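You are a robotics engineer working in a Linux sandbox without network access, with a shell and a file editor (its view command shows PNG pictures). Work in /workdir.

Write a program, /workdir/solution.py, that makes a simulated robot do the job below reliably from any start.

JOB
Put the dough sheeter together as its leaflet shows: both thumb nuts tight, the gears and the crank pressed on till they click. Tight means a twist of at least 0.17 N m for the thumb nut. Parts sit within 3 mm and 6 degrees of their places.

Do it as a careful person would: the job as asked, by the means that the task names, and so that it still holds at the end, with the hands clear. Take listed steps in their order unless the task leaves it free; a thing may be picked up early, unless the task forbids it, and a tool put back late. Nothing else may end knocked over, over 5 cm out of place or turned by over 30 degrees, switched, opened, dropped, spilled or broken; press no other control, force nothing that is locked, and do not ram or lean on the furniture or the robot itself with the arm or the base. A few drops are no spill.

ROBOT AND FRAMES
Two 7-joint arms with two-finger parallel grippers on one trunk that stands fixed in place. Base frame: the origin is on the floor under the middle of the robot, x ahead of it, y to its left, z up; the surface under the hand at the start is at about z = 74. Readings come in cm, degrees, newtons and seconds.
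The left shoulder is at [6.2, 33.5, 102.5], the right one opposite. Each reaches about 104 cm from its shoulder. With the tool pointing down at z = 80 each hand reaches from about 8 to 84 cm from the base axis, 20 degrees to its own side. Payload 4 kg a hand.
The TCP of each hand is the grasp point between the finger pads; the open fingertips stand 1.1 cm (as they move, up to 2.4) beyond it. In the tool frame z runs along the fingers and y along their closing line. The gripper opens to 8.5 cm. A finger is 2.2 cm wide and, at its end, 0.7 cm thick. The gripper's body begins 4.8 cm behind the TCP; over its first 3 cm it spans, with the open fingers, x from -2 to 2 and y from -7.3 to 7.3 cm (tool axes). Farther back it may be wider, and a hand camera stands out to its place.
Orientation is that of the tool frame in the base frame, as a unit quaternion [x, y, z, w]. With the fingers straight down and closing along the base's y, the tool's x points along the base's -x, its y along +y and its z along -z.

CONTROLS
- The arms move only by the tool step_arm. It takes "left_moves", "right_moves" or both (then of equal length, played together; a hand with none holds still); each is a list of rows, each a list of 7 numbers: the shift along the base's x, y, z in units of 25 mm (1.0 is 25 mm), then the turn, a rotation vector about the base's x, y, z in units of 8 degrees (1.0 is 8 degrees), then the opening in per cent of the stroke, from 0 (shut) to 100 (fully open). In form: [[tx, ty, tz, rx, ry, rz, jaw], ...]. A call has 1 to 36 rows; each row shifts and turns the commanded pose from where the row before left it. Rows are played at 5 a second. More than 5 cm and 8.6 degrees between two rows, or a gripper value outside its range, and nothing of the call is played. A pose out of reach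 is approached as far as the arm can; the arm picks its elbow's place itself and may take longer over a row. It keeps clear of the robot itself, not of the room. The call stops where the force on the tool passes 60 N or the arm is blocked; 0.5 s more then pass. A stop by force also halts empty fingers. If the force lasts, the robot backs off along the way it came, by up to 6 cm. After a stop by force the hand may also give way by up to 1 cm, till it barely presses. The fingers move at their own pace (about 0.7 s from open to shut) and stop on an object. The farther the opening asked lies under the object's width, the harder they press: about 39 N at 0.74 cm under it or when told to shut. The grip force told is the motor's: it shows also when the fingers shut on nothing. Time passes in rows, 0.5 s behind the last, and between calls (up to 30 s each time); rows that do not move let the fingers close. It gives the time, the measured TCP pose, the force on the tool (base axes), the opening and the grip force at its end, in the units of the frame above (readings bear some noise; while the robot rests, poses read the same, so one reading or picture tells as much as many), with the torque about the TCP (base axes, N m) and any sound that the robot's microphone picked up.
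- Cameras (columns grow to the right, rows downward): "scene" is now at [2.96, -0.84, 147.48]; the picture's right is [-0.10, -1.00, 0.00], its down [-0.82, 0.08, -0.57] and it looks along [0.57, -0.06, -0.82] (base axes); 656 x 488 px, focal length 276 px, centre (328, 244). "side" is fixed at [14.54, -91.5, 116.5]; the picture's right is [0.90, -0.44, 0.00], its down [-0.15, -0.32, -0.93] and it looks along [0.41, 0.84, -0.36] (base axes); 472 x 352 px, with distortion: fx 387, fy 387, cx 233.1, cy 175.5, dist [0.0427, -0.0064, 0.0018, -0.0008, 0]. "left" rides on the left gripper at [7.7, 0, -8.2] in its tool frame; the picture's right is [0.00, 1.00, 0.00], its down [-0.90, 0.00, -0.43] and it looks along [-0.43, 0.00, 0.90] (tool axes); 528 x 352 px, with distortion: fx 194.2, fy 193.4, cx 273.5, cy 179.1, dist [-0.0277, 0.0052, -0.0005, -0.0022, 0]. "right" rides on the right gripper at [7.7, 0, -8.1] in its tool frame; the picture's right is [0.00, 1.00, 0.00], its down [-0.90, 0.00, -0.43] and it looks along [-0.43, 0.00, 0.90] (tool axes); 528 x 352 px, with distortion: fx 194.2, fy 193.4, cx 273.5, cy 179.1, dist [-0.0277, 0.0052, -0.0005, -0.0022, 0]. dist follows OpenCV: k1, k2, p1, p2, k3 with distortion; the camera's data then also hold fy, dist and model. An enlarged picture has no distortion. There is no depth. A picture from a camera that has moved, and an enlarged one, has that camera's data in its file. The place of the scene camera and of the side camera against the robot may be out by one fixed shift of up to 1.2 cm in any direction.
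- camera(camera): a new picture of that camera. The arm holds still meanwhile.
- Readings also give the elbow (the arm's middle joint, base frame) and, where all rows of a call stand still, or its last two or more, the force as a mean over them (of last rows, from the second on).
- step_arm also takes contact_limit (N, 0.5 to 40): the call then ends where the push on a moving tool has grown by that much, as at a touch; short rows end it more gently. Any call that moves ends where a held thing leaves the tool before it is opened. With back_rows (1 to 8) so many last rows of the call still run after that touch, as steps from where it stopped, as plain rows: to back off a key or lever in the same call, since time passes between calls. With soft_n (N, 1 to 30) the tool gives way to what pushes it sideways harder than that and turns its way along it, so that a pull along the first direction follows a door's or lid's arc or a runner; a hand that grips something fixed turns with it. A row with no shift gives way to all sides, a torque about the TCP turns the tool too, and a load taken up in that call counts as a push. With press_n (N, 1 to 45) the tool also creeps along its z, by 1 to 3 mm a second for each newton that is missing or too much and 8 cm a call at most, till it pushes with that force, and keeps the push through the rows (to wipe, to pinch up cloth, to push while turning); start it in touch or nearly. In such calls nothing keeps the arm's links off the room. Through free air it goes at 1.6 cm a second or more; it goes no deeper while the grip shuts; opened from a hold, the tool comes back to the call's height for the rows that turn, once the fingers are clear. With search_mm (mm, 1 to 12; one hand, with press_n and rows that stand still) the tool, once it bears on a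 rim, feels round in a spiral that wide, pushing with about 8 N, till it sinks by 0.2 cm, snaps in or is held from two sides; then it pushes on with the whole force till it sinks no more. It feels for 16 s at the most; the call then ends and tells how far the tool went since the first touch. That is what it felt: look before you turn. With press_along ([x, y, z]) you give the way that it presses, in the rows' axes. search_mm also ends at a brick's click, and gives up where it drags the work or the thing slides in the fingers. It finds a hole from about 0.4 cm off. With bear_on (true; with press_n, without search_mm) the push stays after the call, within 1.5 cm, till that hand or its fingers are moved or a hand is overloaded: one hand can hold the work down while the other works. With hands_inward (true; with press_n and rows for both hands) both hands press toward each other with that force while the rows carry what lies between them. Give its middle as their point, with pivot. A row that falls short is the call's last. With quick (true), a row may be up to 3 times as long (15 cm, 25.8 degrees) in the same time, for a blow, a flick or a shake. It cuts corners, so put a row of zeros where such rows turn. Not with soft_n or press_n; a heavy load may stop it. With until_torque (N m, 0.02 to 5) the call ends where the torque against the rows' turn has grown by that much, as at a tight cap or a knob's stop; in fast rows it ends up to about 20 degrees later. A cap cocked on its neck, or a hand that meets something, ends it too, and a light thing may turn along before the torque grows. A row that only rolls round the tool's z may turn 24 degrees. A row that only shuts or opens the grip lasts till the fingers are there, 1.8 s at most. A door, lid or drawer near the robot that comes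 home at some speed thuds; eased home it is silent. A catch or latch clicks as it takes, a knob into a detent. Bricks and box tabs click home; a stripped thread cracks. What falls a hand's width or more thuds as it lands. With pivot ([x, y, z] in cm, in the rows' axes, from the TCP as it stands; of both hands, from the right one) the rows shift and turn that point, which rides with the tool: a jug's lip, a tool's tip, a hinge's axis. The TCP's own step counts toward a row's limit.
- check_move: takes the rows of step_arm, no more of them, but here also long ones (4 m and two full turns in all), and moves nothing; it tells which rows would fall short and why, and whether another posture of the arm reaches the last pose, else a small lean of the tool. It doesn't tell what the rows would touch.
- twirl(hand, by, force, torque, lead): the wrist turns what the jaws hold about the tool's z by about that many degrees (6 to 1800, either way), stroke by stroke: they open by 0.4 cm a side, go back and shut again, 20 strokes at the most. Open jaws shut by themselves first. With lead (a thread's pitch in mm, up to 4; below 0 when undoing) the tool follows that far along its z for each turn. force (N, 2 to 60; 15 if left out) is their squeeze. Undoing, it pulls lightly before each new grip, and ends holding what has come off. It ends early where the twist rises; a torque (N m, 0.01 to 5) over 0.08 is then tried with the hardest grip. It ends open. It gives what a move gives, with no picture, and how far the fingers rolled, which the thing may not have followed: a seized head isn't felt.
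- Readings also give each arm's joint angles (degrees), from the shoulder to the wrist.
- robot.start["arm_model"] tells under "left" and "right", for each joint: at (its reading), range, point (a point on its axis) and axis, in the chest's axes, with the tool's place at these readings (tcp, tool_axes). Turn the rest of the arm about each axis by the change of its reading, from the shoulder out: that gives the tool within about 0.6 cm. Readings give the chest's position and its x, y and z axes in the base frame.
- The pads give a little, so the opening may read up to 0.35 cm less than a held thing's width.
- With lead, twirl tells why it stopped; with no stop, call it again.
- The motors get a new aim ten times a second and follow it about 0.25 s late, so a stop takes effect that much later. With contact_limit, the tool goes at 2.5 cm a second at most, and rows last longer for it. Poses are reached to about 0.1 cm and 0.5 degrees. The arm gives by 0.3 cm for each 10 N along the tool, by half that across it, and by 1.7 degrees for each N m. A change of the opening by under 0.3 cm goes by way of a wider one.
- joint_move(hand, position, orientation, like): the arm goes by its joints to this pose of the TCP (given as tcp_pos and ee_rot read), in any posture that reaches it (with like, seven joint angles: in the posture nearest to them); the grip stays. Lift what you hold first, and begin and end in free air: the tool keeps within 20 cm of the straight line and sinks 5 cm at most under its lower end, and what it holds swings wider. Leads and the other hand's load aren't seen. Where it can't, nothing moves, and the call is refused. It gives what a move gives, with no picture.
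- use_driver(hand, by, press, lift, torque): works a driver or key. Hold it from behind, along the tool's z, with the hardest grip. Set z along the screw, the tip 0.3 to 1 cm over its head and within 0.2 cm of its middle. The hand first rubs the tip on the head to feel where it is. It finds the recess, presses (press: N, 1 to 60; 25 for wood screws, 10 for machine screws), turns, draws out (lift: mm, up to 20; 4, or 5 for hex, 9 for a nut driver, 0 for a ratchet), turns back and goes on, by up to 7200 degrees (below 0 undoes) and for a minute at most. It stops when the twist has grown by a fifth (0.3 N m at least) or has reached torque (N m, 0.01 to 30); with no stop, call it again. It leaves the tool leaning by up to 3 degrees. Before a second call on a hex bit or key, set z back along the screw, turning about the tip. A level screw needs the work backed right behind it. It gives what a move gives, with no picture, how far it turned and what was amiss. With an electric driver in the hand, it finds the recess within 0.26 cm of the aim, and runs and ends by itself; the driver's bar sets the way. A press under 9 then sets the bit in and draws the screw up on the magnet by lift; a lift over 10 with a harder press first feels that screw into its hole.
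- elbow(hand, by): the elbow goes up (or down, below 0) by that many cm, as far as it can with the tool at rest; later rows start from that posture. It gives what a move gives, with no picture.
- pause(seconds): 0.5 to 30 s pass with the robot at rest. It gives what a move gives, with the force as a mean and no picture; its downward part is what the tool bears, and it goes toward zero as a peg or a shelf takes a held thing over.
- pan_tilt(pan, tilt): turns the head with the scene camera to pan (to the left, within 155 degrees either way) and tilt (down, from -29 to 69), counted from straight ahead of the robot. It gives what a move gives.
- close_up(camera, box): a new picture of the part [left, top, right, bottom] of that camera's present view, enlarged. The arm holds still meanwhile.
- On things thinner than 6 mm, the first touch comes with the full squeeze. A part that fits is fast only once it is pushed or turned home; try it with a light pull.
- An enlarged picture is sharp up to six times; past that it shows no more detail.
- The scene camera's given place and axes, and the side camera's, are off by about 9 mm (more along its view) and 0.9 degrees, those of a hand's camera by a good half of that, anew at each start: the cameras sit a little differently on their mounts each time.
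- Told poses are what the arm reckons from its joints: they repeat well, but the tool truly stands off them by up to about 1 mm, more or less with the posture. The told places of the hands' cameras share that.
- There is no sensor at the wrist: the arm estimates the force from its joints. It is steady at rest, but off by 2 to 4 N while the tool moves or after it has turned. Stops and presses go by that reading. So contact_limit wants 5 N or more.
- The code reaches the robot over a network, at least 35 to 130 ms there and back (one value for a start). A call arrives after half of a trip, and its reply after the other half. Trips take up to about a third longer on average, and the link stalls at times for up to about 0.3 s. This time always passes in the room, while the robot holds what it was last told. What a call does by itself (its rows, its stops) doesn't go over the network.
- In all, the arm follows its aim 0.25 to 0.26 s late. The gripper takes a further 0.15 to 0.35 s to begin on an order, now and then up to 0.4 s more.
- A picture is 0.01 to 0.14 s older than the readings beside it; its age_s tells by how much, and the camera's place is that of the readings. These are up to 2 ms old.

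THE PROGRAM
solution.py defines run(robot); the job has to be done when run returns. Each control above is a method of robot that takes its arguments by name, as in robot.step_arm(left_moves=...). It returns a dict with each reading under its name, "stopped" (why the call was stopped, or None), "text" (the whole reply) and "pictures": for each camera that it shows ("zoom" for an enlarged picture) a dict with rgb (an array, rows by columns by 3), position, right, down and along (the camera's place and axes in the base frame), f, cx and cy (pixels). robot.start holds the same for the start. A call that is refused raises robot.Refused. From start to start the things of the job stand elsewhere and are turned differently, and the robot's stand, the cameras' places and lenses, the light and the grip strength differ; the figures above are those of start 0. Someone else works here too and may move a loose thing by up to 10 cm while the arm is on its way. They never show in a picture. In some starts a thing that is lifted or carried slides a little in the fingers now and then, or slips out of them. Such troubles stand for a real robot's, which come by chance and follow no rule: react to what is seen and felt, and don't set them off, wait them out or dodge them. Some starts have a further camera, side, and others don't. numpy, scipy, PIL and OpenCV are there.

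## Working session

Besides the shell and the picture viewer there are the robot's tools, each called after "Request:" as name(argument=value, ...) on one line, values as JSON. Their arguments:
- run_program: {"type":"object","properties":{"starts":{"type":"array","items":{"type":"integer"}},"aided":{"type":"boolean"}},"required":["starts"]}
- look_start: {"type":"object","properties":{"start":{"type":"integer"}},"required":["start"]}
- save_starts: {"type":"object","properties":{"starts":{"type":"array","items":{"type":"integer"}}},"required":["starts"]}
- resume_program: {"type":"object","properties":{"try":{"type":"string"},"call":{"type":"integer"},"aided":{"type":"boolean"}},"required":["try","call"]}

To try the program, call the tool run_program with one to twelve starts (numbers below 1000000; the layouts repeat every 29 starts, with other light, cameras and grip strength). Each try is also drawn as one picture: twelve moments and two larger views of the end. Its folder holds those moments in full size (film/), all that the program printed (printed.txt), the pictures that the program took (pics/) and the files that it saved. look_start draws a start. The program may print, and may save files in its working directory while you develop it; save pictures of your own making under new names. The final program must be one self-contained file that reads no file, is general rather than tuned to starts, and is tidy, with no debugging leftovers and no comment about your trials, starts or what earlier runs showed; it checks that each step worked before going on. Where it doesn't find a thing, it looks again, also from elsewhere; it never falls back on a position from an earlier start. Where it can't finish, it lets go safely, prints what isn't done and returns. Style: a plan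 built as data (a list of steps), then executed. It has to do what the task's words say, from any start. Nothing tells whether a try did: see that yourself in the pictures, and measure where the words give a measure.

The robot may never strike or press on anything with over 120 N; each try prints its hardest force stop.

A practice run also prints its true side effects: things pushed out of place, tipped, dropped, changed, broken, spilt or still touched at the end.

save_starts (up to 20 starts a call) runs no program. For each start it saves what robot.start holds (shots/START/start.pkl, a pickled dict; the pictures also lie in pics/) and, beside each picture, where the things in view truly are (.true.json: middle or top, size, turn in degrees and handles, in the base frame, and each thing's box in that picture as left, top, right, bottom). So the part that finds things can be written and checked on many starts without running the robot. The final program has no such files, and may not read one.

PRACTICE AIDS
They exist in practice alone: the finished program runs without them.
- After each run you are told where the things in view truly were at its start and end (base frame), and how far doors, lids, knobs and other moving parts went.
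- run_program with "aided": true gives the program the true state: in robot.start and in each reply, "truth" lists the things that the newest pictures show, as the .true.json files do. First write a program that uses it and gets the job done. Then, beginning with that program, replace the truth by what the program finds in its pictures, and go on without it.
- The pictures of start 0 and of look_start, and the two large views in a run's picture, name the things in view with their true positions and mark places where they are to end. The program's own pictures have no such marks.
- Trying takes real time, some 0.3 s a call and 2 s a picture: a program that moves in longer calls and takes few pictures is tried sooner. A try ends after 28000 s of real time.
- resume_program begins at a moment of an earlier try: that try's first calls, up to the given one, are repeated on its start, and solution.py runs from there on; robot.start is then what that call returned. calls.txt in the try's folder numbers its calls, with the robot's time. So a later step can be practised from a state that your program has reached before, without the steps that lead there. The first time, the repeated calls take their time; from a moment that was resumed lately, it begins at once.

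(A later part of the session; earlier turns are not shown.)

Request:
run_program(starts=[30,31,33,34,35,36,37,40], aided=true)

```text
start 30: the program ran to its end; ended at 2078 s after 748 calls; force stops 0; side effects: none; picture: runs/026_start30/film.png
truly, at the start (base frame, cm): sheeter frame middle [65.7, 2.3, 82.9], turned -78.0 degrees; roller scraper middle [68.7, 39.2, 75.8], turned -166.0 degrees; steel roller middle [62.5, 20.5, 76.5], turned -90.0 degrees; blue roller middle [61.3, 27.5, 76.5], turned -90.0 degrees; bearing block middle [48.8, -6.3, 75.8], turned -9.0 degrees; bearing cap middle [43.8, 18.2, 76.3], turned 167.0 degrees; feed shelf middle [50.0, -21.7, 75.0], turned -45.0 degrees; bearing block middle [63.6, -18.5, 75.8], turned 139.0 degrees; bearing cap middle [46.8, 8.5, 76.7], turned -90.0 degrees; feed shelf middle [53.4, -36.1, 75.0], turned -5.0 degrees; tie bar middle [67.9, 32.9, 75.1], turned 0.0 degrees; gear guard middle [61.2, -33.9, 76.0], turned 138.0 degrees; thumb nut middle [42.5, -3.7, 74.9], turned -168.0 degrees; thumb nut middle [60.1, -45.7, 74.9], turned 106.0 degrees; brass gear middle [71.6, -17.6, 76.5], turned -180.0 degrees; black gear middle [71.6, -22.4, 76.5], turned -180.0 degrees
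truly, at the end (base frame, cm): sheeter frame middle [64.2, 2.2, 82.9], turned -76.0 degrees; roller scraper middle [64.0, 3.3, 77.2], turned 104.0 degrees; steel roller middle [64.4, 1.4, 81.2], turned -166.0 degrees; blue roller middle [64.2, 2.6, 85.5], turned -166.0 degrees; bearing block middle [66.3, -6.2, 84.0], turned -76.0 degrees; bearing cap middle [66.3, -6.2, 88.5], turned 104.0 degrees; feed shelf middle [69.7, 4.7, 83.6], turned -76.0 degrees; bearing block middle [61.6, 12.9, 84.0], turned 104.0 degrees; bearing cap middle [61.6, 12.8, 88.5], turned -76.0 degrees; feed shelf middle [58.1, 1.9, 83.6], turned 104.0 degrees; tie bar middle [66.6, 4.0, 90.4], turned 104.0 degrees; gear guard middle [66.7, -8.4, 84.2], turned -76.0 degrees; thumb nut middle [68.9, -5.6, 91.0], turned -169.0 degrees; thumb nut middle [64.2, 13.5, 91.0], turned 165.0 degrees; brass gear middle [66.7, -8.0, 81.2], turned 14.0 degrees; black gear middle [66.7, -8.0, 85.5], turned 14.0 degrees
Setback (press the black gear on the blue roller): the black gear slipped out of the fingers
Setback (press the crank on the steel roller): the crank slipped out of the fingers
Setback (press the crank on the steel roller): the fingers cannot get at the crank
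Setback (press the crank on the steel roller): the fingers cannot get at the crank
Setback (press the crank on the steel roller): the fingers cannot get at the crank
Setback (press the crank on the steel roller): the fingers cannot get at the crank
Setback (press the crank on the steel roller): the fingers cannot get at the crank
Setback (press the crank on the steel roller): the fingers cannot get at the crank
Setback (press the crank on the steel roller): the fingers cannot get at the crank
Setback (press the crank on the steel roller): the fingers cannot get at the crank
FAILED step 20 sim 2078 real 2358 cpu 665

start 31: the program ran to its end; ended at 1228 s after 508 calls; force stops 0; side effects: none; picture: runs/026_start31/film.png
truly, at the start (base frame, cm): sheeter frame middle [56.3, 11.4, 82.9], turned -81.0 degrees; roller scraper middle [42.2, 44.6, 75.8], turned 10.0 degrees; steel roller middle [57.6, 30.5, 76.5], turned -90.0 degrees; blue roller middle [56.3, 37.5, 76.5], turned -90.0 degrees; bearing block middle [39.1, 33.3, 75.8], turned -28.0 degrees; bearing cap middle [42.5, 20.7, 76.6], turned -171.0 degrees; feed shelf middle [53.2, -16.5, 75.0], turned 14.0 degrees; bearing block middle [42.7, 5.4, 75.8], turned -4.0 degrees; bearing cap middle [74.9, 14.6, 76.2], turned -7.0 degrees; feed shelf middle [50.5, -32.9, 75.0], turned 2.0 degrees; tie bar middle [66.0, 48.4, 75.1], turned 159.0 degrees; gear guard middle [76.0, -19.9, 80.2], turned 4.0 degrees; thumb nut middle [37.4, 28.0, 74.9], turned -81.0 degrees; thumb nut middle [51.6, -8.0, 74.9], turned 150.0 degrees; brass gear middle [66.6, -7.6, 76.5], turned 180.0 degrees; black gear middle [66.6, -12.4, 76.5], turned 180.0 degrees
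truly, at the end (base frame, cm): sheeter frame middle [56.3, 11.4, 82.9], turned -81.0 degrees; roller scraper middle [56.1, 12.6, 77.2], turned -81.0 degrees; steel roller middle [56.4, 10.6, 81.2], turned -171.0 degrees; blue roller middle [56.2, 11.9, 85.5], turned -171.0 degrees; bearing block middle [57.7, 2.9, 84.0], turned -81.0 degrees; bearing cap middle [54.6, 22.3, 88.5], turned 99.0 degrees; feed shelf middle [62.1, 13.5, 83.6], turned 99.0 degrees; bearing block middle [54.6, 22.3, 84.0], turned -81.0 degrees; bearing cap middle [57.7, 2.9, 88.5], turned 99.0 degrees; feed shelf middle [50.2, 11.6, 83.6], turned 99.0 degrees; tie bar middle [58.8, 12.9, 90.4], turned 99.0 degrees; gear guard middle [58.0, 0.6, 84.2], turned -81.0 degrees; thumb nut middle [57.3, 22.7, 91.0], turned -80.0 degrees; thumb nut middle [60.3, 3.3, 91.0], turned 134.0 degrees; brass gear middle [57.9, 1.1, 81.2], turned -171.0 degrees; black gear middle [57.9, 1.1, 85.5], turned -171.0 degrees
ALL DONE step 21 sim 1228 real 1296 cpu 187

start 33: the program ran to its end; ended at 1174 s after 479 calls; force stops 0; side effects: none; picture: runs/026_start33/film.png
truly, at the start (base frame, cm): sheeter frame middle [57.0, 1.3, 82.9], turned -96.0 degrees; roller scraper middle [42.7, 41.8, 75.8], turned -163.0 degrees; steel roller middle [52.5, 20.5, 76.5], turned -90.0 degrees; blue roller middle [51.3, 27.5, 76.5], turned -90.0 degrees; bearing block middle [33.0, 19.0, 75.8], turned 106.0 degrees; bearing cap middle [30.7, 27.1, 76.2], turned 10.0 degrees; feed shelf middle [42.2, -26.5, 75.0], turned 0.0 degrees; bearing block middle [42.4, -12.4, 75.8], turned -14.0 degrees; bearing cap middle [42.9, -2.9, 76.2], turned 0.0 degrees; feed shelf middle [41.0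, -40.4, 75.0], turned -87.0 degrees; tie bar middle [49.7, 34.5, 75.1], turned 6.0 degrees; gear guard middle [73.7, -30.3, 80.2], turned 148.0 degrees; thumb nut middle [32.9, -15.7, 74.9], turned 102.0 degrees; thumb nut middle [42.9, -19.4, 74.9], turned 66.0 degrees; brass gear middle [61.6, -17.6, 76.5], turned -180.0 degrees; black gear middle [61.6, -22.4, 76.5], turned -180.0 degrees
truly, at the end (base frame, cm): sheeter frame middle [57.0, 1.3, 82.9], turned -96.0 degrees; roller scraper middle [57.1, 2.5, 77.2], turned 84.0 degrees; steel roller middle [56.9, 0.5, 81.2], turned -6.0 degrees; blue roller middle [57.0, 1.8, 85.5], turned 174.0 degrees; bearing block middle [58.3, 12.3, 84.0], turned 84.0 degrees; bearing cap middle [56.0, -7.2, 88.5], turned 84.0 degrees; feed shelf middle [63.1, 1.9, 83.6], turned 84.0 degrees; bearing block middle [56.1, -7.3, 84.0], turned 84.0 degrees; bearing cap middle [58.3, 12.2, 88.5], turned -96.0 degrees; feed shelf middle [51.2, 3.1, 83.6], turned -96.0 degrees; tie bar middle [59.9, 2.1, 90.4], turned -96.0 degrees; gear guard middle [55.8, -9.5, 84.2], turned -96.0 degrees; thumb nut middle [60.9, 11.9, 91.0], turned 114.0 degrees; thumb nut middle [58.7, -7.6, 91.0], turned 55.0 degrees; brass gear middle [55.8, -9.1, 81.2], turned 174.0 degrees; black gear middle [55.8, -9.1, 85.5], turned 174.0 degrees
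Setback (stand the gear guard in its pocket): the right hand fell short: stopped in row 4 (right hand): the force on the tool changed by as much as was asked; the commanded pose now lies on the row's line, as far along as the tool got
ALL DONE step 21 sim 1174 real 1203 cpu 181

start 34: the program ran to its end; ended at 413 s after 176 calls; force stops 0; side effects: none; picture: runs/026_start34/film.png
truly, at the start (base frame, cm): sheeter frame middle [53.4, 13.0, 82.9], turned -88.0 degrees; roller scraper middle [48.5, 54.4, 75.8], turned -111.0 degrees; steel roller middle [57.5, 30.5, 76.5], turned -90.0 degrees; blue roller middle [56.3, 37.5, 76.5], turned -90.0 degrees; bearing block middle [37.1, 33.4, 75.8], turned 103.0 degrees; bearing cap middle [37.5, -6.7, 76.2], turned 89.0 degrees; feed shelf middle [56.5, -10.6, 75.0], turned -111.0 degrees; bearing block middle [41.7, 35.6, 75.8], turned 179.0 degrees; bearing cap middle [37.9, 0.5, 76.2], turned 90.0 degrees; feed shelf middle [48.0, -30.8, 75.0], turned 8.0 degrees; tie bar middle [65.7, 45.2, 75.1], turned 15.0 degrees; gear guard middle [44.8, -13.8, 80.2], turned 58.0 degrees; thumb nut middle [45.5, -6.6, 74.9], turned 119.0 degrees; thumb nut middle [35.3, 5.6, 74.9], turned -97.0 degrees; brass gear middle [66.6, -7.6, 76.5], turned -180.0 degrees; black gear middle [66.6, -12.4, 76.5], turned -180.0 degrees
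truly, at the end (base frame, cm): sheeter frame middle [53.4, 13.0, 82.9], turned -88.0 degrees; roller scraper middle [53.4, 14.2, 77.2], turned 93.0 degrees; steel roller middle [53.5, 12.2, 81.2], turned -178.0 degrees; blue roller middle [72.0, 0.0, 76.0], turned -150.0 degrees; bearing block middle [37.1, 33.4, 75.8], turned 103.0 degrees; bearing cap middle [37.5, -6.7, 76.2], turned 89.0 degrees; feed shelf middle [56.5, -10.6, 75.0], turned -111.0 degrees; bearing block middle [41.7, 35.6, 75.8], turned 179.0 degrees; bearing cap middle [37.9, 0.5, 76.2], turned 90.0 degrees; feed shelf middle [48.0, -30.8, 75.0], turned 8.0 degrees; tie bar middle [65.7, 45.2, 75.1], turned 15.0 degrees; gear guard middle [44.8, -13.8, 80.2], turned 58.0 degrees; thumb nut middle [45.5, -6.6, 74.9], turned 119.0 degrees; thumb nut middle [35.3, 5.6, 74.9], turned -97.0 degrees; brass gear middle [66.6, -7.6, 76.5], turned -180.0 degrees; black gear middle [66.6, -12.4, 76.5], turned -180.0 degrees
Setback (slide a bearing block in at the gear end): the right hand fell short: None
Setback (slide a bearing block in at the gear end): the right hand fell short: None
Setback (slide a bearing block in at the gear end): the right hand fell short: None
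Setback (slide a bearing block in at the gear end): the right hand fell short: None
Setback (slide a bearing block in at the gear end): the right hand fell short: None
Setback (slide a bearing block in at the gear end): the right hand fell short: None
Setback (slide a bearing block in at the gear end): the right hand fell short: None
Setback (slide a bearing block in at the gear end): the right hand fell short: None
Setback (slide a bearing block in at the gear end): the right hand fell short: None
FAILED step 5 sim 413 real 551 cpu 125

start 35: the program ran to its end; ended at 1284 s after 536 calls; force stops 0; side effects: none; picture: runs/026_start35/film.png
truly, at the start (base frame, cm): sheeter frame middle [58.1, 18.4, 82.9], turned -94.0 degrees; roller scraper middle [48.0, 56.0, 75.8], turned 0.0 degrees; steel roller middle [57.6, 35.5, 76.5], turned -90.0 degrees; blue roller middle [56.3, 42.5, 76.5], turned -90.0 degrees; bearing block middle [39.0, 33.7, 75.8], turned 95.0 degrees; bearing cap middle [38.6, 42.9, 76.2], turned -103.0 degrees; feed shelf middle [43.4, -7.2, 75.0], turned 176.0 degrees; bearing block middle [44.0, 14.7, 75.8], turned -91.0 degrees; bearing cap middle [35.0, 20.8, 76.2], turned 169.0 degrees; feed shelf middle [49.2, -19.7, 75.0], turned -1.0 degrees; tie bar middle [59.6, 50.7, 75.1], turned -9.0 degrees; gear guard middle [70.1, -25.2, 80.2], turned -94.0 degrees; thumb nut middle [36.1, 1.8, 74.9], turned 149.0 degrees; thumb nut middle [36.3, 9.3, 74.9], turned -135.0 degrees; brass gear middle [66.6, -2.6, 76.5], turned 180.0 degrees; black gear middle [66.6, -7.4, 76.5], turned 180.0 degrees
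truly, at the end (base frame, cm): sheeter frame middle [58.1, 18.4, 82.9], turned -94.0 degrees; roller scraper middle [58.2, 19.6, 77.2], turned -93.0 degrees; steel roller middle [58.1, 17.6, 81.2], turned 176.0 degrees; blue roller middle [58.1, 18.9, 85.5], turned 176.0 degrees; bearing block middle [58.8, 29.4, 84.0], turned 86.0 degrees; bearing cap middle [57.5, 9.8, 88.5], turned -94.0 degrees; feed shelf middle [64.1, 19.2, 83.6], turned -94.0 degrees; bearing block middle [57.5, 9.9, 84.0], turned -94.0 degrees; bearing cap middle [58.8, 29.4, 88.5], turned -94.0 degrees; feed shelf middle [52.3, 20.0, 83.6], turned 86.0 degrees; tie bar middle [60.9, 19.4, 90.4], turned -94.0 degrees; gear guard middle [57.4, 7.6, 84.2], turned -94.0 degrees; thumb nut middle [61.5, 29.2, 91.0], turned 162.0 degrees; thumb nut middle [60.2, 9.7, 91.0], turned -138.0 degrees; brass gear middle [57.5, 8.0, 81.2], turned 176.0 degrees; black gear middle [57.4, 8.0, 85.5], turned 176.0 degrees
Setback (put a thumb nut on the plain end's stud): the thumb nut is not between the fingers
ALL DONE step 21 sim 1284 real 1354 cpu 217

start 36: the program ran to its end; ended at 1251 s after 512 calls; force stops 0; side effects: none; picture: runs/026_start36/film.png
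truly, at the start (base frame, cm): sheeter frame middle [52.2, 7.1, 82.9], turned -96.0 degrees; roller scraper middle [32.1, 39.0, 75.8], turned 98.0 degrees; steel roller middle [52.5, 25.5, 76.5], turned -90.0 degrees; blue roller middle [51.3, 32.5, 76.5], turned -90.0 degrees; bearing block middle [65.4, 11.5, 75.8], turned 31.0 degrees; bearing cap middle [30.3, 14.8, 76.2], turned 41.0 degrees; feed shelf middle [51.2, -17.8, 75.0], turned -98.0 degrees; bearing block middle [33.1, -8.9, 75.8], turned -84.0 degrees; bearing cap middle [31.6, -20.6, 76.2], turned 179.0 degrees; feed shelf middle [43.5, -32.6, 75.0], turned 4.0 degrees; tie bar middle [59.7, 41.4, 75.1], turned 165.0 degrees; gear guard middle [38.5, -40.0, 80.2], turned 81.0 degrees; thumb nut middle [36.7, -16.4, 74.9], turned -156.0 degrees; thumb nut middle [72.3, -14.1, 74.9], turned -6.0 degrees; brass gear middle [61.6, -12.6, 76.5], turned -180.0 degrees; black gear middle [61.6, -17.4, 76.5], turned -180.0 degrees
truly, at the end (base frame, cm): sheeter frame middle [52.2, 7.1, 82.9], turned -96.0 degrees; roller scraper middle [52.4, 8.3, 77.2], turned 84.0 degrees; steel roller middle [52.1, 6.3, 81.2], turned 174.0 degrees; blue roller middle [52.2, 7.6, 85.5], turned 174.0 degrees; bearing block middle [53.3, 18.1, 84.0], turned 84.0 degrees; bearing cap middle [53.4, 18.1, 88.5], turned 84.0 degrees; feed shelf middle [46.3, 8.9, 83.6], turned 84.0 degrees; bearing block middle [51.4, -1.5, 84.0], turned -96.0 degrees; bearing cap middle [51.4, -1.5, 88.5], turned -96.0 degrees; feed shelf middle [58.3, 7.7, 83.6], turned -96.0 degrees; tie bar middle [55.1, 8.1, 90.4], turned 84.0 degrees; gear guard middle [51.2, -3.7, 84.2], turned -96.0 degrees; thumb nut middle [54.0, -1.7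, 91.0], turned -169.0 degrees; thumb nut middle [56.0, 17.8, 91.0], turned -72.0 degrees; brass gear middle [51.1, -3.3, 81.2], turned 174.0 degrees; black gear middle [51.2, -3.3, 85.5], turned 174.0 degrees
Setback (slide a bearing block in at the plain end): the bearing block slipped out of the fingers
ALL DONE step 21 sim 1251 real 1305 cpu 200

start 37: the program ran to its end; ended at 235 s after 128 calls; force stops 0; side effects: none; picture: runs/026_start37/film.png
truly, at the start (base frame, cm): sheeter frame middle [45.5, -2.3, 82.9], turned -92.0 degrees; roller scraper middle [27.9, 30.7, 75.8], turned -70.0 degrees; steel roller middle [47.5, 15.5, 76.5], turned -90.0 degrees; blue roller middle [46.3, 22.5, 76.5], turned -90.0 degrees; bearing block middle [58.4, -7.0, 75.8], turned -10.0 degrees; bearing cap middle [27.1, -11.2, 76.2], turned 70.0 degrees; feed shelf middle [33.5, -22.0, 75.0], turned -11.0 degrees; bearing block middle [25.4, -1.5, 75.8], turned 1.0 degrees; bearing cap middle [32.4, 12.3, 75.2], turned 149.0 degrees; feed shelf middle [35.5, -45.9, 75.0], turned -26.0 degrees; tie bar middle [43.5, 35.8, 75.1], turned 131.0 degrees; gear guard middle [60.0, -33.7, 80.7], turned -94.0 degrees; thumb nut middle [32.1, -1.7, 74.9], turned 0.0 degrees; thumb nut middle [49.1, -24.6, 74.9], turned -94.0 degrees; brass gear middle [56.6, -22.6, 76.5], turned -180.0 degrees; black gear middle [56.6, -27.4, 76.5], turned -180.0 degrees
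truly, at the end (base frame, cm): sheeter frame middle [45.5, -2.3, 82.9], turned -92.0 degrees; roller scraper middle [27.9, 30.7, 75.8], turned -70.0 degrees; steel roller middle [47.5, 15.5, 76.5], turned -90.0 degrees; blue roller middle [46.3, 22.5, 76.5], turned -90.0 degrees; bearing block middle [58.4, -7.0, 75.8], turned -10.0 degrees; bearing cap middle [27.1, -11.2, 76.2], turned 70.0 degrees; feed shelf middle [33.5, -22.0, 75.0], turned -11.0 degrees; bearing block middle [25.4, -1.5, 75.8], turned 1.0 degrees; bearing cap middle [32.4, 12.3, 75.2], turned 149.0 degrees; feed shelf middle [35.5, -45.9, 75.0], turned -26.0 degrees; tie bar middle [43.5, 35.8, 75.1], turned 131.0 degrees; gear guard middle [60.0, -33.7, 80.7], turned -94.0 degrees; thumb nut middle [32.1, -1.7, 74.9], turned 0.0 degrees; thumb nut middle [49.1, -24.6, 74.9], turned -94.0 degrees; brass gear middle [56.6, -22.6, 76.5], turned -180.0 degrees; black gear middle [56.6, -27.4, 76.5], turned -180.0 degrees
Setback (lay the scraper in the base's channel): the right hand fell short: None
Setback (lay the scraper in the base's channel): the right hand fell short: None
Setback (lay the scraper in the base's channel): the right hand fell short: None
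Setback (lay the scraper in the base's channel): the right hand fell short: None
Setback (lay the scraper in the base's channel): the right hand fell short: None
Setback (lay the scraper in the base's channel): the right hand fell short: None
Setback (lay the scraper in the base's channel): the right hand fell short: None
Setback (lay the scraper in the base's channel): the right hand fell short: None
Setback (lay the scraper in the base's channel): the right hand fell short: None
FAILED step 3 sim 235 real 391 cpu 85

start 40: the program ran to its end; ended at 1439 s after 973 calls; force stops 0; side effects: none; picture: runs/026_start40/film.png
truly, at the start (base frame, cm): sheeter frame middle [57.5, 7.0, 82.9], turned -88.0 degrees; roller scraper middle [34.6, 23.7, 75.8], turned -94.0 degrees; steel roller middle [57.5, 25.5, 76.5], turned -90.0 degrees; blue roller middle [56.3, 32.5, 76.5], turned -90.0 degrees; bearing block middle [33.8, 7.4, 75.8], turned 114.0 degrees; bearing cap middle [72.1, 12.8, 76.2], turned 13.0 degrees; feed shelf middle [53.5, -16.8, 75.0], turned 124.0 degrees; bearing block middle [45.3, 2.8, 75.8], turned 168.0 degrees; bearing cap middle [41.8, 13.5, 76.7], turned -90.0 degrees; feed shelf middle [43.5, -35.0, 75.0], turned 0.0 degrees; tie bar middle [43.5, 50.3, 75.1], turned 77.0 degrees; gear guard middle [77.3, -21.7, 80.2], turned 30.0 degrees; thumb nut middle [40.0, -25.8, 74.9], turned 167.0 degrees; thumb nut middle [40.2, 1.4, 74.9], turned 84.0 degrees; brass gear middle [66.6, -12.6, 76.5], turned -180.0 degrees; black gear middle [66.6, -17.4, 76.5], turned -180.0 degrees
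truly, at the end (base frame, cm): sheeter frame middle [57.5, 7.0, 82.9], turned -88.0 degrees; roller scraper middle [57.5, 8.1, 77.2], turned 91.0 degrees; steel roller middle [57.6, 6.1, 81.2], turned -178.0 degrees; blue roller middle [57.6, 7.4, 85.5], turned -178.0 degrees; bearing block middle [57.8, -1.7, 84.0], turned 92.0 degrees; bearing cap middle [65.6, 3.1, 75.6], turned 2.0 degrees; feed shelf middle [63.5, 8.3, 83.6], turned -88.0 degrees; bearing block middle [57.2, 18.0, 84.0], turned 92.0 degrees; bearing cap middle [57.8, -1.7, 88.5], turned -88.0 degrees; feed shelf middle [51.6, 8.0, 83.6], turned 92.0 degrees; tie bar middle [43.5, 50.3, 75.1], turned 77.0 degrees; gear guard middle [77.3, -21.7, 80.2], turned 30.0 degrees; thumb nut middle [40.0, -25.8, 74.9], turned 167.0 degrees; thumb nut middle [40.2, 1.4, 74.9], turned 84.0 degrees; brass gear middle [66.6, -12.6, 76.5], turned -180.0 degrees; black gear middle [66.6, -17.4, 76.5], turned -180.0 degrees
Setback (set a bearing cap on the plain end): the bearing cap slipped out of the fingers
Setback (set a bearing cap on the plain end): the bearing cap is not to be seen
Setback (set a bearing cap on the plain end): the bearing cap is not to be seen
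Setback (set a bearing cap on the plain end): the bearing cap is not to be seen
Setback (set a bearing cap on the plain end): the bearing cap is not where it seemed to be
Setback (set a bearing cap on the plain end): the bearing cap is not to be seen
Setback (set a bearing cap on the plain end): the bearing cap is not to be seen
Setback (set a bearing cap on the plain end): the bearing cap is not to be seen
Setback (set a bearing cap on the plain end): the bearing cap is not to be seen
FAILED step 11 sim 1439 real 1616 cpu 482
```

```bash
cd /workdir; cat src/50_arm.py src/65_robot.py; tail -22 runs/026_start34/log.txt | cut -c1-220; tail -8 runs/026_start34/calls.txt | cut -c1-400
```

```text
# ---------------------------------------------------------------------------
# The robot's build
# ---------------------------------------------------------------------------

HANDS = ("left", "right")
OTHER = dict(zip(HANDS, HANDS[::-1]))
STROKE = 8.5
DOWN = turn(180 * Y)
CAMERA_MOUNT = shift(7.7, 0, -8.1) @ turn(-25.5 * Y) @ turn(90 * Z)

# The left arm; the right one is its mirror image.
SHOULDER = np.array([6.0, 33.0, 102.5])
UPPER_ARM, FOREARM, WRIST = 42.08, 31.45, 30.95
JOINT_RANGE = np.array([(-150, 150), (-60, 110), (-90, 90), (14, 142), (-160, 160), (-113, 113), (-168, 168)])
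MIRROR = {"left": np.eye(4), "right": np.diag([1.0, -1, 1, 1])}


def fingertip(opening):
    """How far the fingertips stand beyond the TCP."""
    return math.sqrt(5.75 ** 2 - (opening / 2 - 0.57) ** 2) - 3.3


def finger_solids(opening):
    y, z = opening / 2, fingertip(opening)
    knee, high = 6.4 + 0.14 * opening, -5.9 + 0.27 * opening
    return mirrored(1, [
        box(1.1, (y, y + 0.7), (z - 3.75, z)),
        box(0.7, (y + 0.7, y + 1.3), (z - 3.75, z - 0.6)),
        prism(0, 1.5, [(y + 0.7, z - 3), (y + 1.5, z - 3), (y + 3.2, z - 4.3), (y + 3.2, z - 5.6), (y, z - 5.6)]),
        prism(0, 1.6, [(y + 1, z - 5.6), (y + 3.1, z - 5.2), (knee, high), (knee - 0.4, -9.5), (3, -10)]),
        prism(0, 2.05, [(y + 0.2, z - 3.8), (y + 1.5, z - 3.8), (2.4, -8), (0.6, -8)])])


@functools.cache
def fingers_shape(opening):
    return Shape([], bulk=finger_solids(opening))


@functools.cache
def hand_shape(opening):
    """The gripper with its camera and the wrist, in the tool's frame."""
    return Shape(finger_solids(opening) + [
        box(2, 3.9, (-8, -4.8)), lathe(2, (0, 0), [(-7.6, 3.4), (-9.5, 4.1), (-15, 4.1)], 12),
        box((-5.8, -3), 2.2, (-12.3, -8)), box((3, 10.2), 1.7, (-12, -7.7)), box((0, 8.3), 5.2, (-17.5, -13.7)),
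        lathe(2, (0, 0), [(-15, 4.9), (-36, 4.9)], 12)], spacing=0.4)


def joints_for(hand, tools):
    """Joint angles, with the elbow up, for an array of tool poses."""
    tools = MIRROR[hand] @ np.asarray(tools) @ MIRROR[hand]
    x, y, z = np.moveaxis(tools[..., :3, 3] - WRIST * tools[..., :3, 2] - SHOULDER, -1, 0)
    out, swing = np.hypot(x, y), np.arctan2(y, x)
    bend = np.arccos(np.clip((out ** 2 + z ** 2 - UPPER_ARM ** 2 - FOREARM ** 2)
                             / (2 * UPPER_ARM * FOREARM), -1, 1))
    lean = np.arctan2(out, z) - np.arctan2(FOREARM * np.sin(bend), UPPER_ARM + FOREARM * np.cos(bend))
    forearm = Rotation.from_euler("ZY", np.c_[swing.ravel(), (lean + bend).ravel()]).inv()
    rest = forearm.as_matrix().reshape(*x.shape, 3, 3) @ tools[..., :3, :3]
    way = np.where(rest[..., 0, 2] < -0.5 * abs(rest[..., 1, 2]), -1, 1)
    return np.degrees(np.stack([
        -swing, lean, 0 * x, bend, np.arctan2(way * rest[..., 1, 2], way * rest[..., 0, 2]),
        way * np.arccos(np.clip(rest[..., 2, 2], -1, 1)),
        np.arctan2(-way * rest[..., 2, 1], way * rest[..., 2, 0])], axis=-1))


def arm_at(hand, joints):
    """The elbow's place and the tool's pose at these joint angles."""
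    a, b, c, d, e, f, g = joints
    elbow = pose(SHOULDER) @ turn(-a * Z) @ turn(b * Y) @ shift(z=UPPER_ARM) @ turn(c * Z)
    tool = (elbow @ turn(d * Y) @ shift(z=FOREARM) @ turn(e * Z) @ turn(f * Y)
            @ shift(z=WRIST) @ turn((g + 180) * Z))
    return (MIRROR[hand] @ elbow)[:3, 3], MIRROR[hand] @ tool @ MIRROR[hand]


def leeway(hand, tools):
    """How many degrees the tightest joint has left; below zero the pose is out of reach."""
    joints = joints_for(hand, tools)
    return np.minimum(joints - JOINT_RANGE[:, 0], JOINT_RANGE[:, 1] - joints).min(-1)


def followable(hand, path):
    """Whether the arm can go along these poses without taking another posture."""
    jumps = abs(np.diff(joints_for(hand, path), axis=0))
    return leeway(hand, path).min() > 0 and jumps.max(initial=0) < 40


# ---------------------------------------------------------------------------
# Working the robot
# ---------------------------------------------------------------------------

class Setback(Exception):
    """Something did not go as planned; the step may be tried again."""


class Missing(Setback):
    """A part is not where it was taken to be."""

    def __init__(self, thing, how):
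        super().__init__(f"the {thing.kind.name} {how}")
        self.thing = thing


class Link:
    """The robot's controls, with its latest readings."""

    def __init__(self, robot):
        self.robot, self.readings = robot, dict(robot.start)
        self.lenses, self.sounds = robot.start["pictures"], []

    def call(self, control, **arguments):
        try:
            reply = getattr(self.robot, control)(**arguments)
        except self.robot.Refused as refusal:
            raise Setback(f"{control} was refused: {refusal}") from refusal
        self.readings.update(reply)
        self.sounds += [reply["heard"]] if reply.get("heard") else []
        return reply

    def picture(self, camera, points, focal):
        """A picture of points (in the camera's frame), joined from enlargements at least that sharp."""
        lens = self.lenses[camera]
        size, centre = np.array(lens["rgb"].shape[1::-1]), np.array([lens["cx"], lens["cy"]])
        pixels = np.clip(points[:, :2] / np.maximum(points[:, 2:], 1) * lens["f"] + centre, 0, size)
        middle, extent = (pixels.min(0) + pixels.max(0)) / 2, np.maximum(np.ptp(pixels, axis=0), size / 6)
        counts = np.ceil(extent / size * focal / lens["f"]).astype(int)
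        stride = size * (extent / counts / size).max()
        half = np.minimum(stride + 3, size) / 2
        reach = np.minimum(counts * stride, size) / 2 - stride / 2
        middle = np.clip(middle, reach + stride / 2, size - reach - stride / 2)
        tiles = []
        for place in itertools.product(*map(np.linspace, middle - reach, middle + reach, counts)):
            place = np.clip(place, half, size - half)
            reply = self.call("close_up", camera=camera, box=np.r_[place - half, place + half].tolist())
            tiles.append(reply["pictures"]["zoom"])
        return joined(tiles)


def joined(tiles):
    """One picture made of enlargements that were taken from the same place."""
    focal = tiles[0]["f"]
    corners = np.array([(np.array([(0, 0), tile["rgb"].shape[1::-1]]) - [tile["cx"], tile["cy"]])
                        * focal / tile["f"] for tile in tiles])
    low, whole = corners[:, 0].min(0), None
    size = np.round(corners[:, 1].max(0) - low).astype(int).tolist()
    for tile, (corner, _) in zip(tiles, corners):
        scale = focal / tile["f"]
        whole = cv2.warpAffine(tile["rgb"], np.c_[scale * np.eye(2), corner - low + (scale - 1) / 2], size, whole,
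                               borderMode=cv2.BORDER_REPLICATE if whole is None else cv2.BORDER_TRANSPARENT)
    return dict(tiles[-1], rgb=whole, f=focal, cx=-low[0], cy=-low[1])


def told_pose(picture):
    axes = np.c_[picture["right"], picture["down"], picture["along"]]
    return pose(picture["position"], Rotation.from_matrix(axes).as_matrix())


class Head:
    def __init__(self, link):
        self.link, self.mount = link, Belief(np.eye(4), (0.9, 0.9, 1.3, 0.5, 0.5, 0.5))

    def look(self, points):
        self.link.call("pan_tilt", pan=0, tilt=60)
        camera = told_pose(self.link.call("camera", camera="scene")["pictures"]["scene"])
        picture = self.link.picture("scene", apply(inverse(camera), points), 1300)
        return View(picture, Belief(told_pose(picture)), self.mount)

    def align(self, view, seeming, true):
        """Find how the camera sits, from where the frame seems to stand and where it does."""
        self.mount.pose = inverse(view.carrier.pose) @ pose((true - seeming)[:3, 3]) @ view.pose
        share = fit([Sighting(view, FRAME.shape, [Belief(true)])], [self.mount], (0.6, 0.4, 0.25, 0.12))
        if share < LEAST_MERIT or max(distance(self.mount.prior, self.mount.pose)) > 6:
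            self.mount.pose = self.mount.prior
            raise Setback("the head and the hands do not see the frame in the same place")


class Hand:
    """One arm with its gripper and its camera."""

    def __init__(self, link, name):
        self.link, self.name = link, name
        self.aim, self.opening, self.way_out = self.tool, STROKE, []
        self.mount = Belief(CAMERA_MOUNT, (0.5,) * 6)
        self.rest = MIRROR[name] @ shift(30, 60, 105) @ turn(-90 * Z) @ DOWN @ MIRROR[name]
        self.held = self.grasp = self.hold = None     # the thing, how it was taken, and its pose in the tool
        self.tries = 0                                # how often it has been offered to its seat

    def reading(self, name):
        return np.array(self.link.readings[f"{self.name}_{name}"], float)

    @property
    def tool(self):
        return pose(self.reading("tcp_pos"), Rotation.from_quat(self.reading("ee_rot")).as_matrix())

    @property
    def joints(self):
        return self.reading("joint angles")

    @property
    def width(self):
        return round(float(self.reading("grip_width")), 2)

    def check_hold(self, reply):
        if self.held and (self.width < 0.1 or "left the tool" in (reply["stopped"] or "")):
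            thing, self.held = self.held, None
            thing.pose = self.tool @ self.hold
            raise Missing(thing, "slipped out of the fingers")

    def follow(self, path, stride=4.0, angle=8.0, **options):
        """Go straight from pose to pose; gives the reply of the last call."""
        poses = [self.aim]
        for goal in path:
            poses += between(poses[-1], goal, stride, angle)
        for first in range(0, len(poses) - 1, 36):
            pairs = list(itertools.pairwise(poses[first:first + 37]))
            rows = [np.r_[(b - a)[:3, 3] / 2.5, turn_of(b @ inverse(a)) / 8, 100 * self.opening / STROKE].tolist()
                    for a, b in pairs]
            reply = self.link.call("step_arm", **{f"{self.name}_moves": rows}, **options)
            self.aim = pairs[-1][1]
            if "press_n" in options or "measured" in (reply["stopped"] or ""):
                self.aim = self.tool
            elif reply["stopped"]:
                on_the_way = [where for a, b in pairs for where in between(a, b, 0.03)]
                self.aim = min(on_the_way, key=lambda where: np.linalg.norm(where[:3, 3] - self.reading("tcp_pos")))
            self.check_hold(reply)
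            if reply["stopped"]:
                break
        return reply

    def go(self, path, **options):
        """Follow a path that has to be free."""
        stopped = self.follow(path, **options)["stopped"]
        length, angle = distance(self.tool, path[-1])
        if stopped or length > 0.7 or angle > 3:
            self.aim = self.tool
            raise Setback(f"the {self.name} hand fell short: {stopped}")

    def set_jaws(self, opening):
        self.opening = opening
        self.follow([self.aim])

    def take(self, thing, grasp, goal):
        """Shut the fingers on a thing, with the tool about at the goal that the grasp asks for."""
        (x, _, z), opening = difference(self.tool, goal)[:3], self.opening
        self.set_jaws(0)
        if not max(grasp.width - 0.45, 0.1) < self.width < grasp.width + 0.25:
            self.set_jaws(opening)
            raise Missing(thing, "is not between the fingers")
        self.held, self.grasp, self.hold, self.tries = thing, grasp, shift(x, 0, z) @ inverse(grasp.pose), 0

    def sweep(self, stations):
        """The tool's poses while the joints go from station to station."""
        return np.array([arm_at(self.name, joints)[1] for a, b in itertools.pairwise(stations)
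                         for joints in np.linspace(a, b, 3 + int(abs(b - a).max() / 6))])

    def keeps_clear(self, tools, things):
        """Whether the hand and its load come no nearer to the things on the way than at its ends."""
        bodies = [(hand_shape(STROKE), tools)]
        if self.held:
            bodies.append((self.held.kind.shape, tools @ self.hold))
        return all(gap(shape, path, thing, 1.5) > gap(shape, path[[0, -1]], thing, 1.5) - 0.2
                   for shape, path in bodies for thing in things)

    def travel(self, goal, things):
        """Go by the joints through free air, in an arc over the things if need be."""
        self.withdraw()
        start, end = self.joints, joints_for(self.name, goal)
        things = [thing for thing in things if thing is not self.held]
        up = -np.eye(7)[1]
        detours = ([], [(start + end) / 2 + 12 * up], [start + 12 * up, end + 12 * up],
                   [start + 28 * up, end + 28 * up])
        detour = next((stops for stops in detours if self.keeps_clear(self.sweep([start, *stops, end]), things)), None)
        if detour is None:
            raise Setback(f"the {self.name} hand has no free way")
        for where, joints in [(arm_at(self.name, stop)[1], stop) for stop in detour] + [(goal, end)]:
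            self.swing_to(where, joints)

    def swing_to(self, goal, joints):
        try:
            reply = self.link.call("joint_move", hand=self.name, position=goal[:3, 3].tolist(), like=joints.tolist(),
                                   orientation=Rotation.from_matrix(goal[:3, :3]).as_quat().tolist())
        except Setback:
            return self.go([*self.sweep([self.joints, joints])[1:-1], goal], stride=2.5)
        self.aim = self.tool if reply["stopped"] else goal
        self.check_hold(reply)
        if reply["stopped"]:
            raise Setback(f"the {self.name} hand was stopped: {reply['stopped']}")

    def way_up(self, tool):
        return [shift(z=2.5) @ tool, *climb(self.name, shift(z=2.5) @ tool)]

    def withdraw(self):
        """Go up into free air, by what is left of the planned way out."""
        path, self.way_out = self.way_out, []
        if path:
            nearest = np.argmin([distance(self.aim, where)[0] for where in path])
            self.follow(path[min(nearest + 1, len(path) - 1):])

    def look(self, points, focal=190):
        picture = self.link.picture(self.name, apply(inverse(self.tool @ self.mount.pose), points), focal)
        tool = pose(self.tool[:3, 3], (told_pose(picture) @ inverse(CAMERA_MOUNT))[:3, :3])
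        view = View(picture, Belief(tool), self.mount)
        view.screens = [(fingers_shape(round(self.width, 1)), tool, 0.04)]
        return view

    def viewpoints(self, target, things, handicap):
        """Free poses from which the camera looks down at a point, the handiest first."""
        away = (CLEAR_HEIGHT + 12 - target[2])
        tools = np.array([
            pose(target) @ turn(bearing * Z) @ turn(slant * Y) @ shift(z=away / math.cos(math.radians(slant)))
            @ turn((yaw - bearing) * Z) @ turn(15 * Y) @ DOWN @ pose(-CAMERA_MOUNT[:3, 3])
            for slant, bearing in [(0, 0), *itertools.product((20, 40), range(0, 360, 45))]
            for yaw in range(0, 360, 30)])
        costs = strain(self.name, tools) + np.linalg.norm(tools[:, :3, 3] - target, axis=1) / 5
        costs += abs(joints_for(self.name, tools) - self.joints).max(1) / 150
        costs[np.isfinite(costs)] += [handicap(tool) for tool in tools[np.isfinite(costs)]]
        return (tools[k] for k in np.argsort(costs) if np.isfinite(costs[k])
                and all(gap(hand_shape(STROKE), tools[k], thing, 2.0) >= 2 for thing in things))
 381.3   route bearing block right cost 2.6 w 2.0 tilts [15, 15] open [3.5, 3.5]  0.2s
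 381.3   route bearing block right cost 2.6 w 2.0 tilts [15, 15] open [3.5, 2.7]  0.4s
 381.3   route bearing block right cost 2.6 w 2.0 tilts [15, 15] open [3.5, 3.5]  0.2s
 384.4     REFUSED joint_move was refused: it found no way there; nothing moved [20.937223672257204, 30.90591384650913, 101.95309876118]
 387.7 Setback (slide a bearing block in at the gear end): the right hand fell short: None
 387.7   route bearing block right cost 2.6 w 2.0 tilts [15, 15] open [3.5, 3.5]  0.2s
 387.7   route bearing block right cost 2.6 w 2.0 tilts [15, 15] open [3.5, 2.7]  0.3s
 387.7   route bearing block right cost 2.6 w 2.0 tilts [15, 15] open [3.5, 3.5]  0.2s
 390.8     REFUSED joint_move was refused: it found no way there; nothing moved [20.937223672257204, 30.90591384650913, 101.95309876118]
 394.1 Setback (slide a bearing block in at the gear end): the right hand fell short: None
 394.1   route bearing block right cost 2.6 w 2.0 tilts [15, 15] open [3.5, 3.5]  0.2s
 394.1   route bearing block right cost 2.6 w 2.0 tilts [15, 15] open [3.5, 2.7]  0.4s
 394.1   route bearing block right cost 2.6 w 2.0 tilts [15, 15] open [3.5, 3.5]  0.2s
 397.2     REFUSED joint_move was refused: it found no way there; nothing moved [20.937223672257204, 30.90591384650913, 101.95309876118]
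 400.5 Setback (slide a bearing block in at the gear end): the right hand fell short: None
 400.5   route bearing block right cost 2.6 w 2.0 tilts [15, 15] open [3.5, 3.5]  0.2s
 400.5   route bearing block right cost 2.6 w 2.0 tilts [15, 15] open [3.5, 2.7]  0.2s
 400.5   route bearing block right cost 2.6 w 2.0 tilts [15, 15] open [3.5, 3.5]  0.2s
 403.4     REFUSED joint_move was refused: it found no way there; nothing moved [20.937223672257204, 30.90591384650913, 101.95309876118]
 406.8 Setback (slide a bearing block in at the gear end): the right hand fell short: None
 406.8 END call 165
 413.4 FAILED step 5 sim 413 real 551 cpu 125
159 394.1 s step_arm
160 397.2 s joint_move
161 397.2 s close_up
162 400.5 s step_arm
163 403.4 s joint_move
164 403.5 s close_up
165 406.8 s step_arm
166 413.4 s joint_move
```

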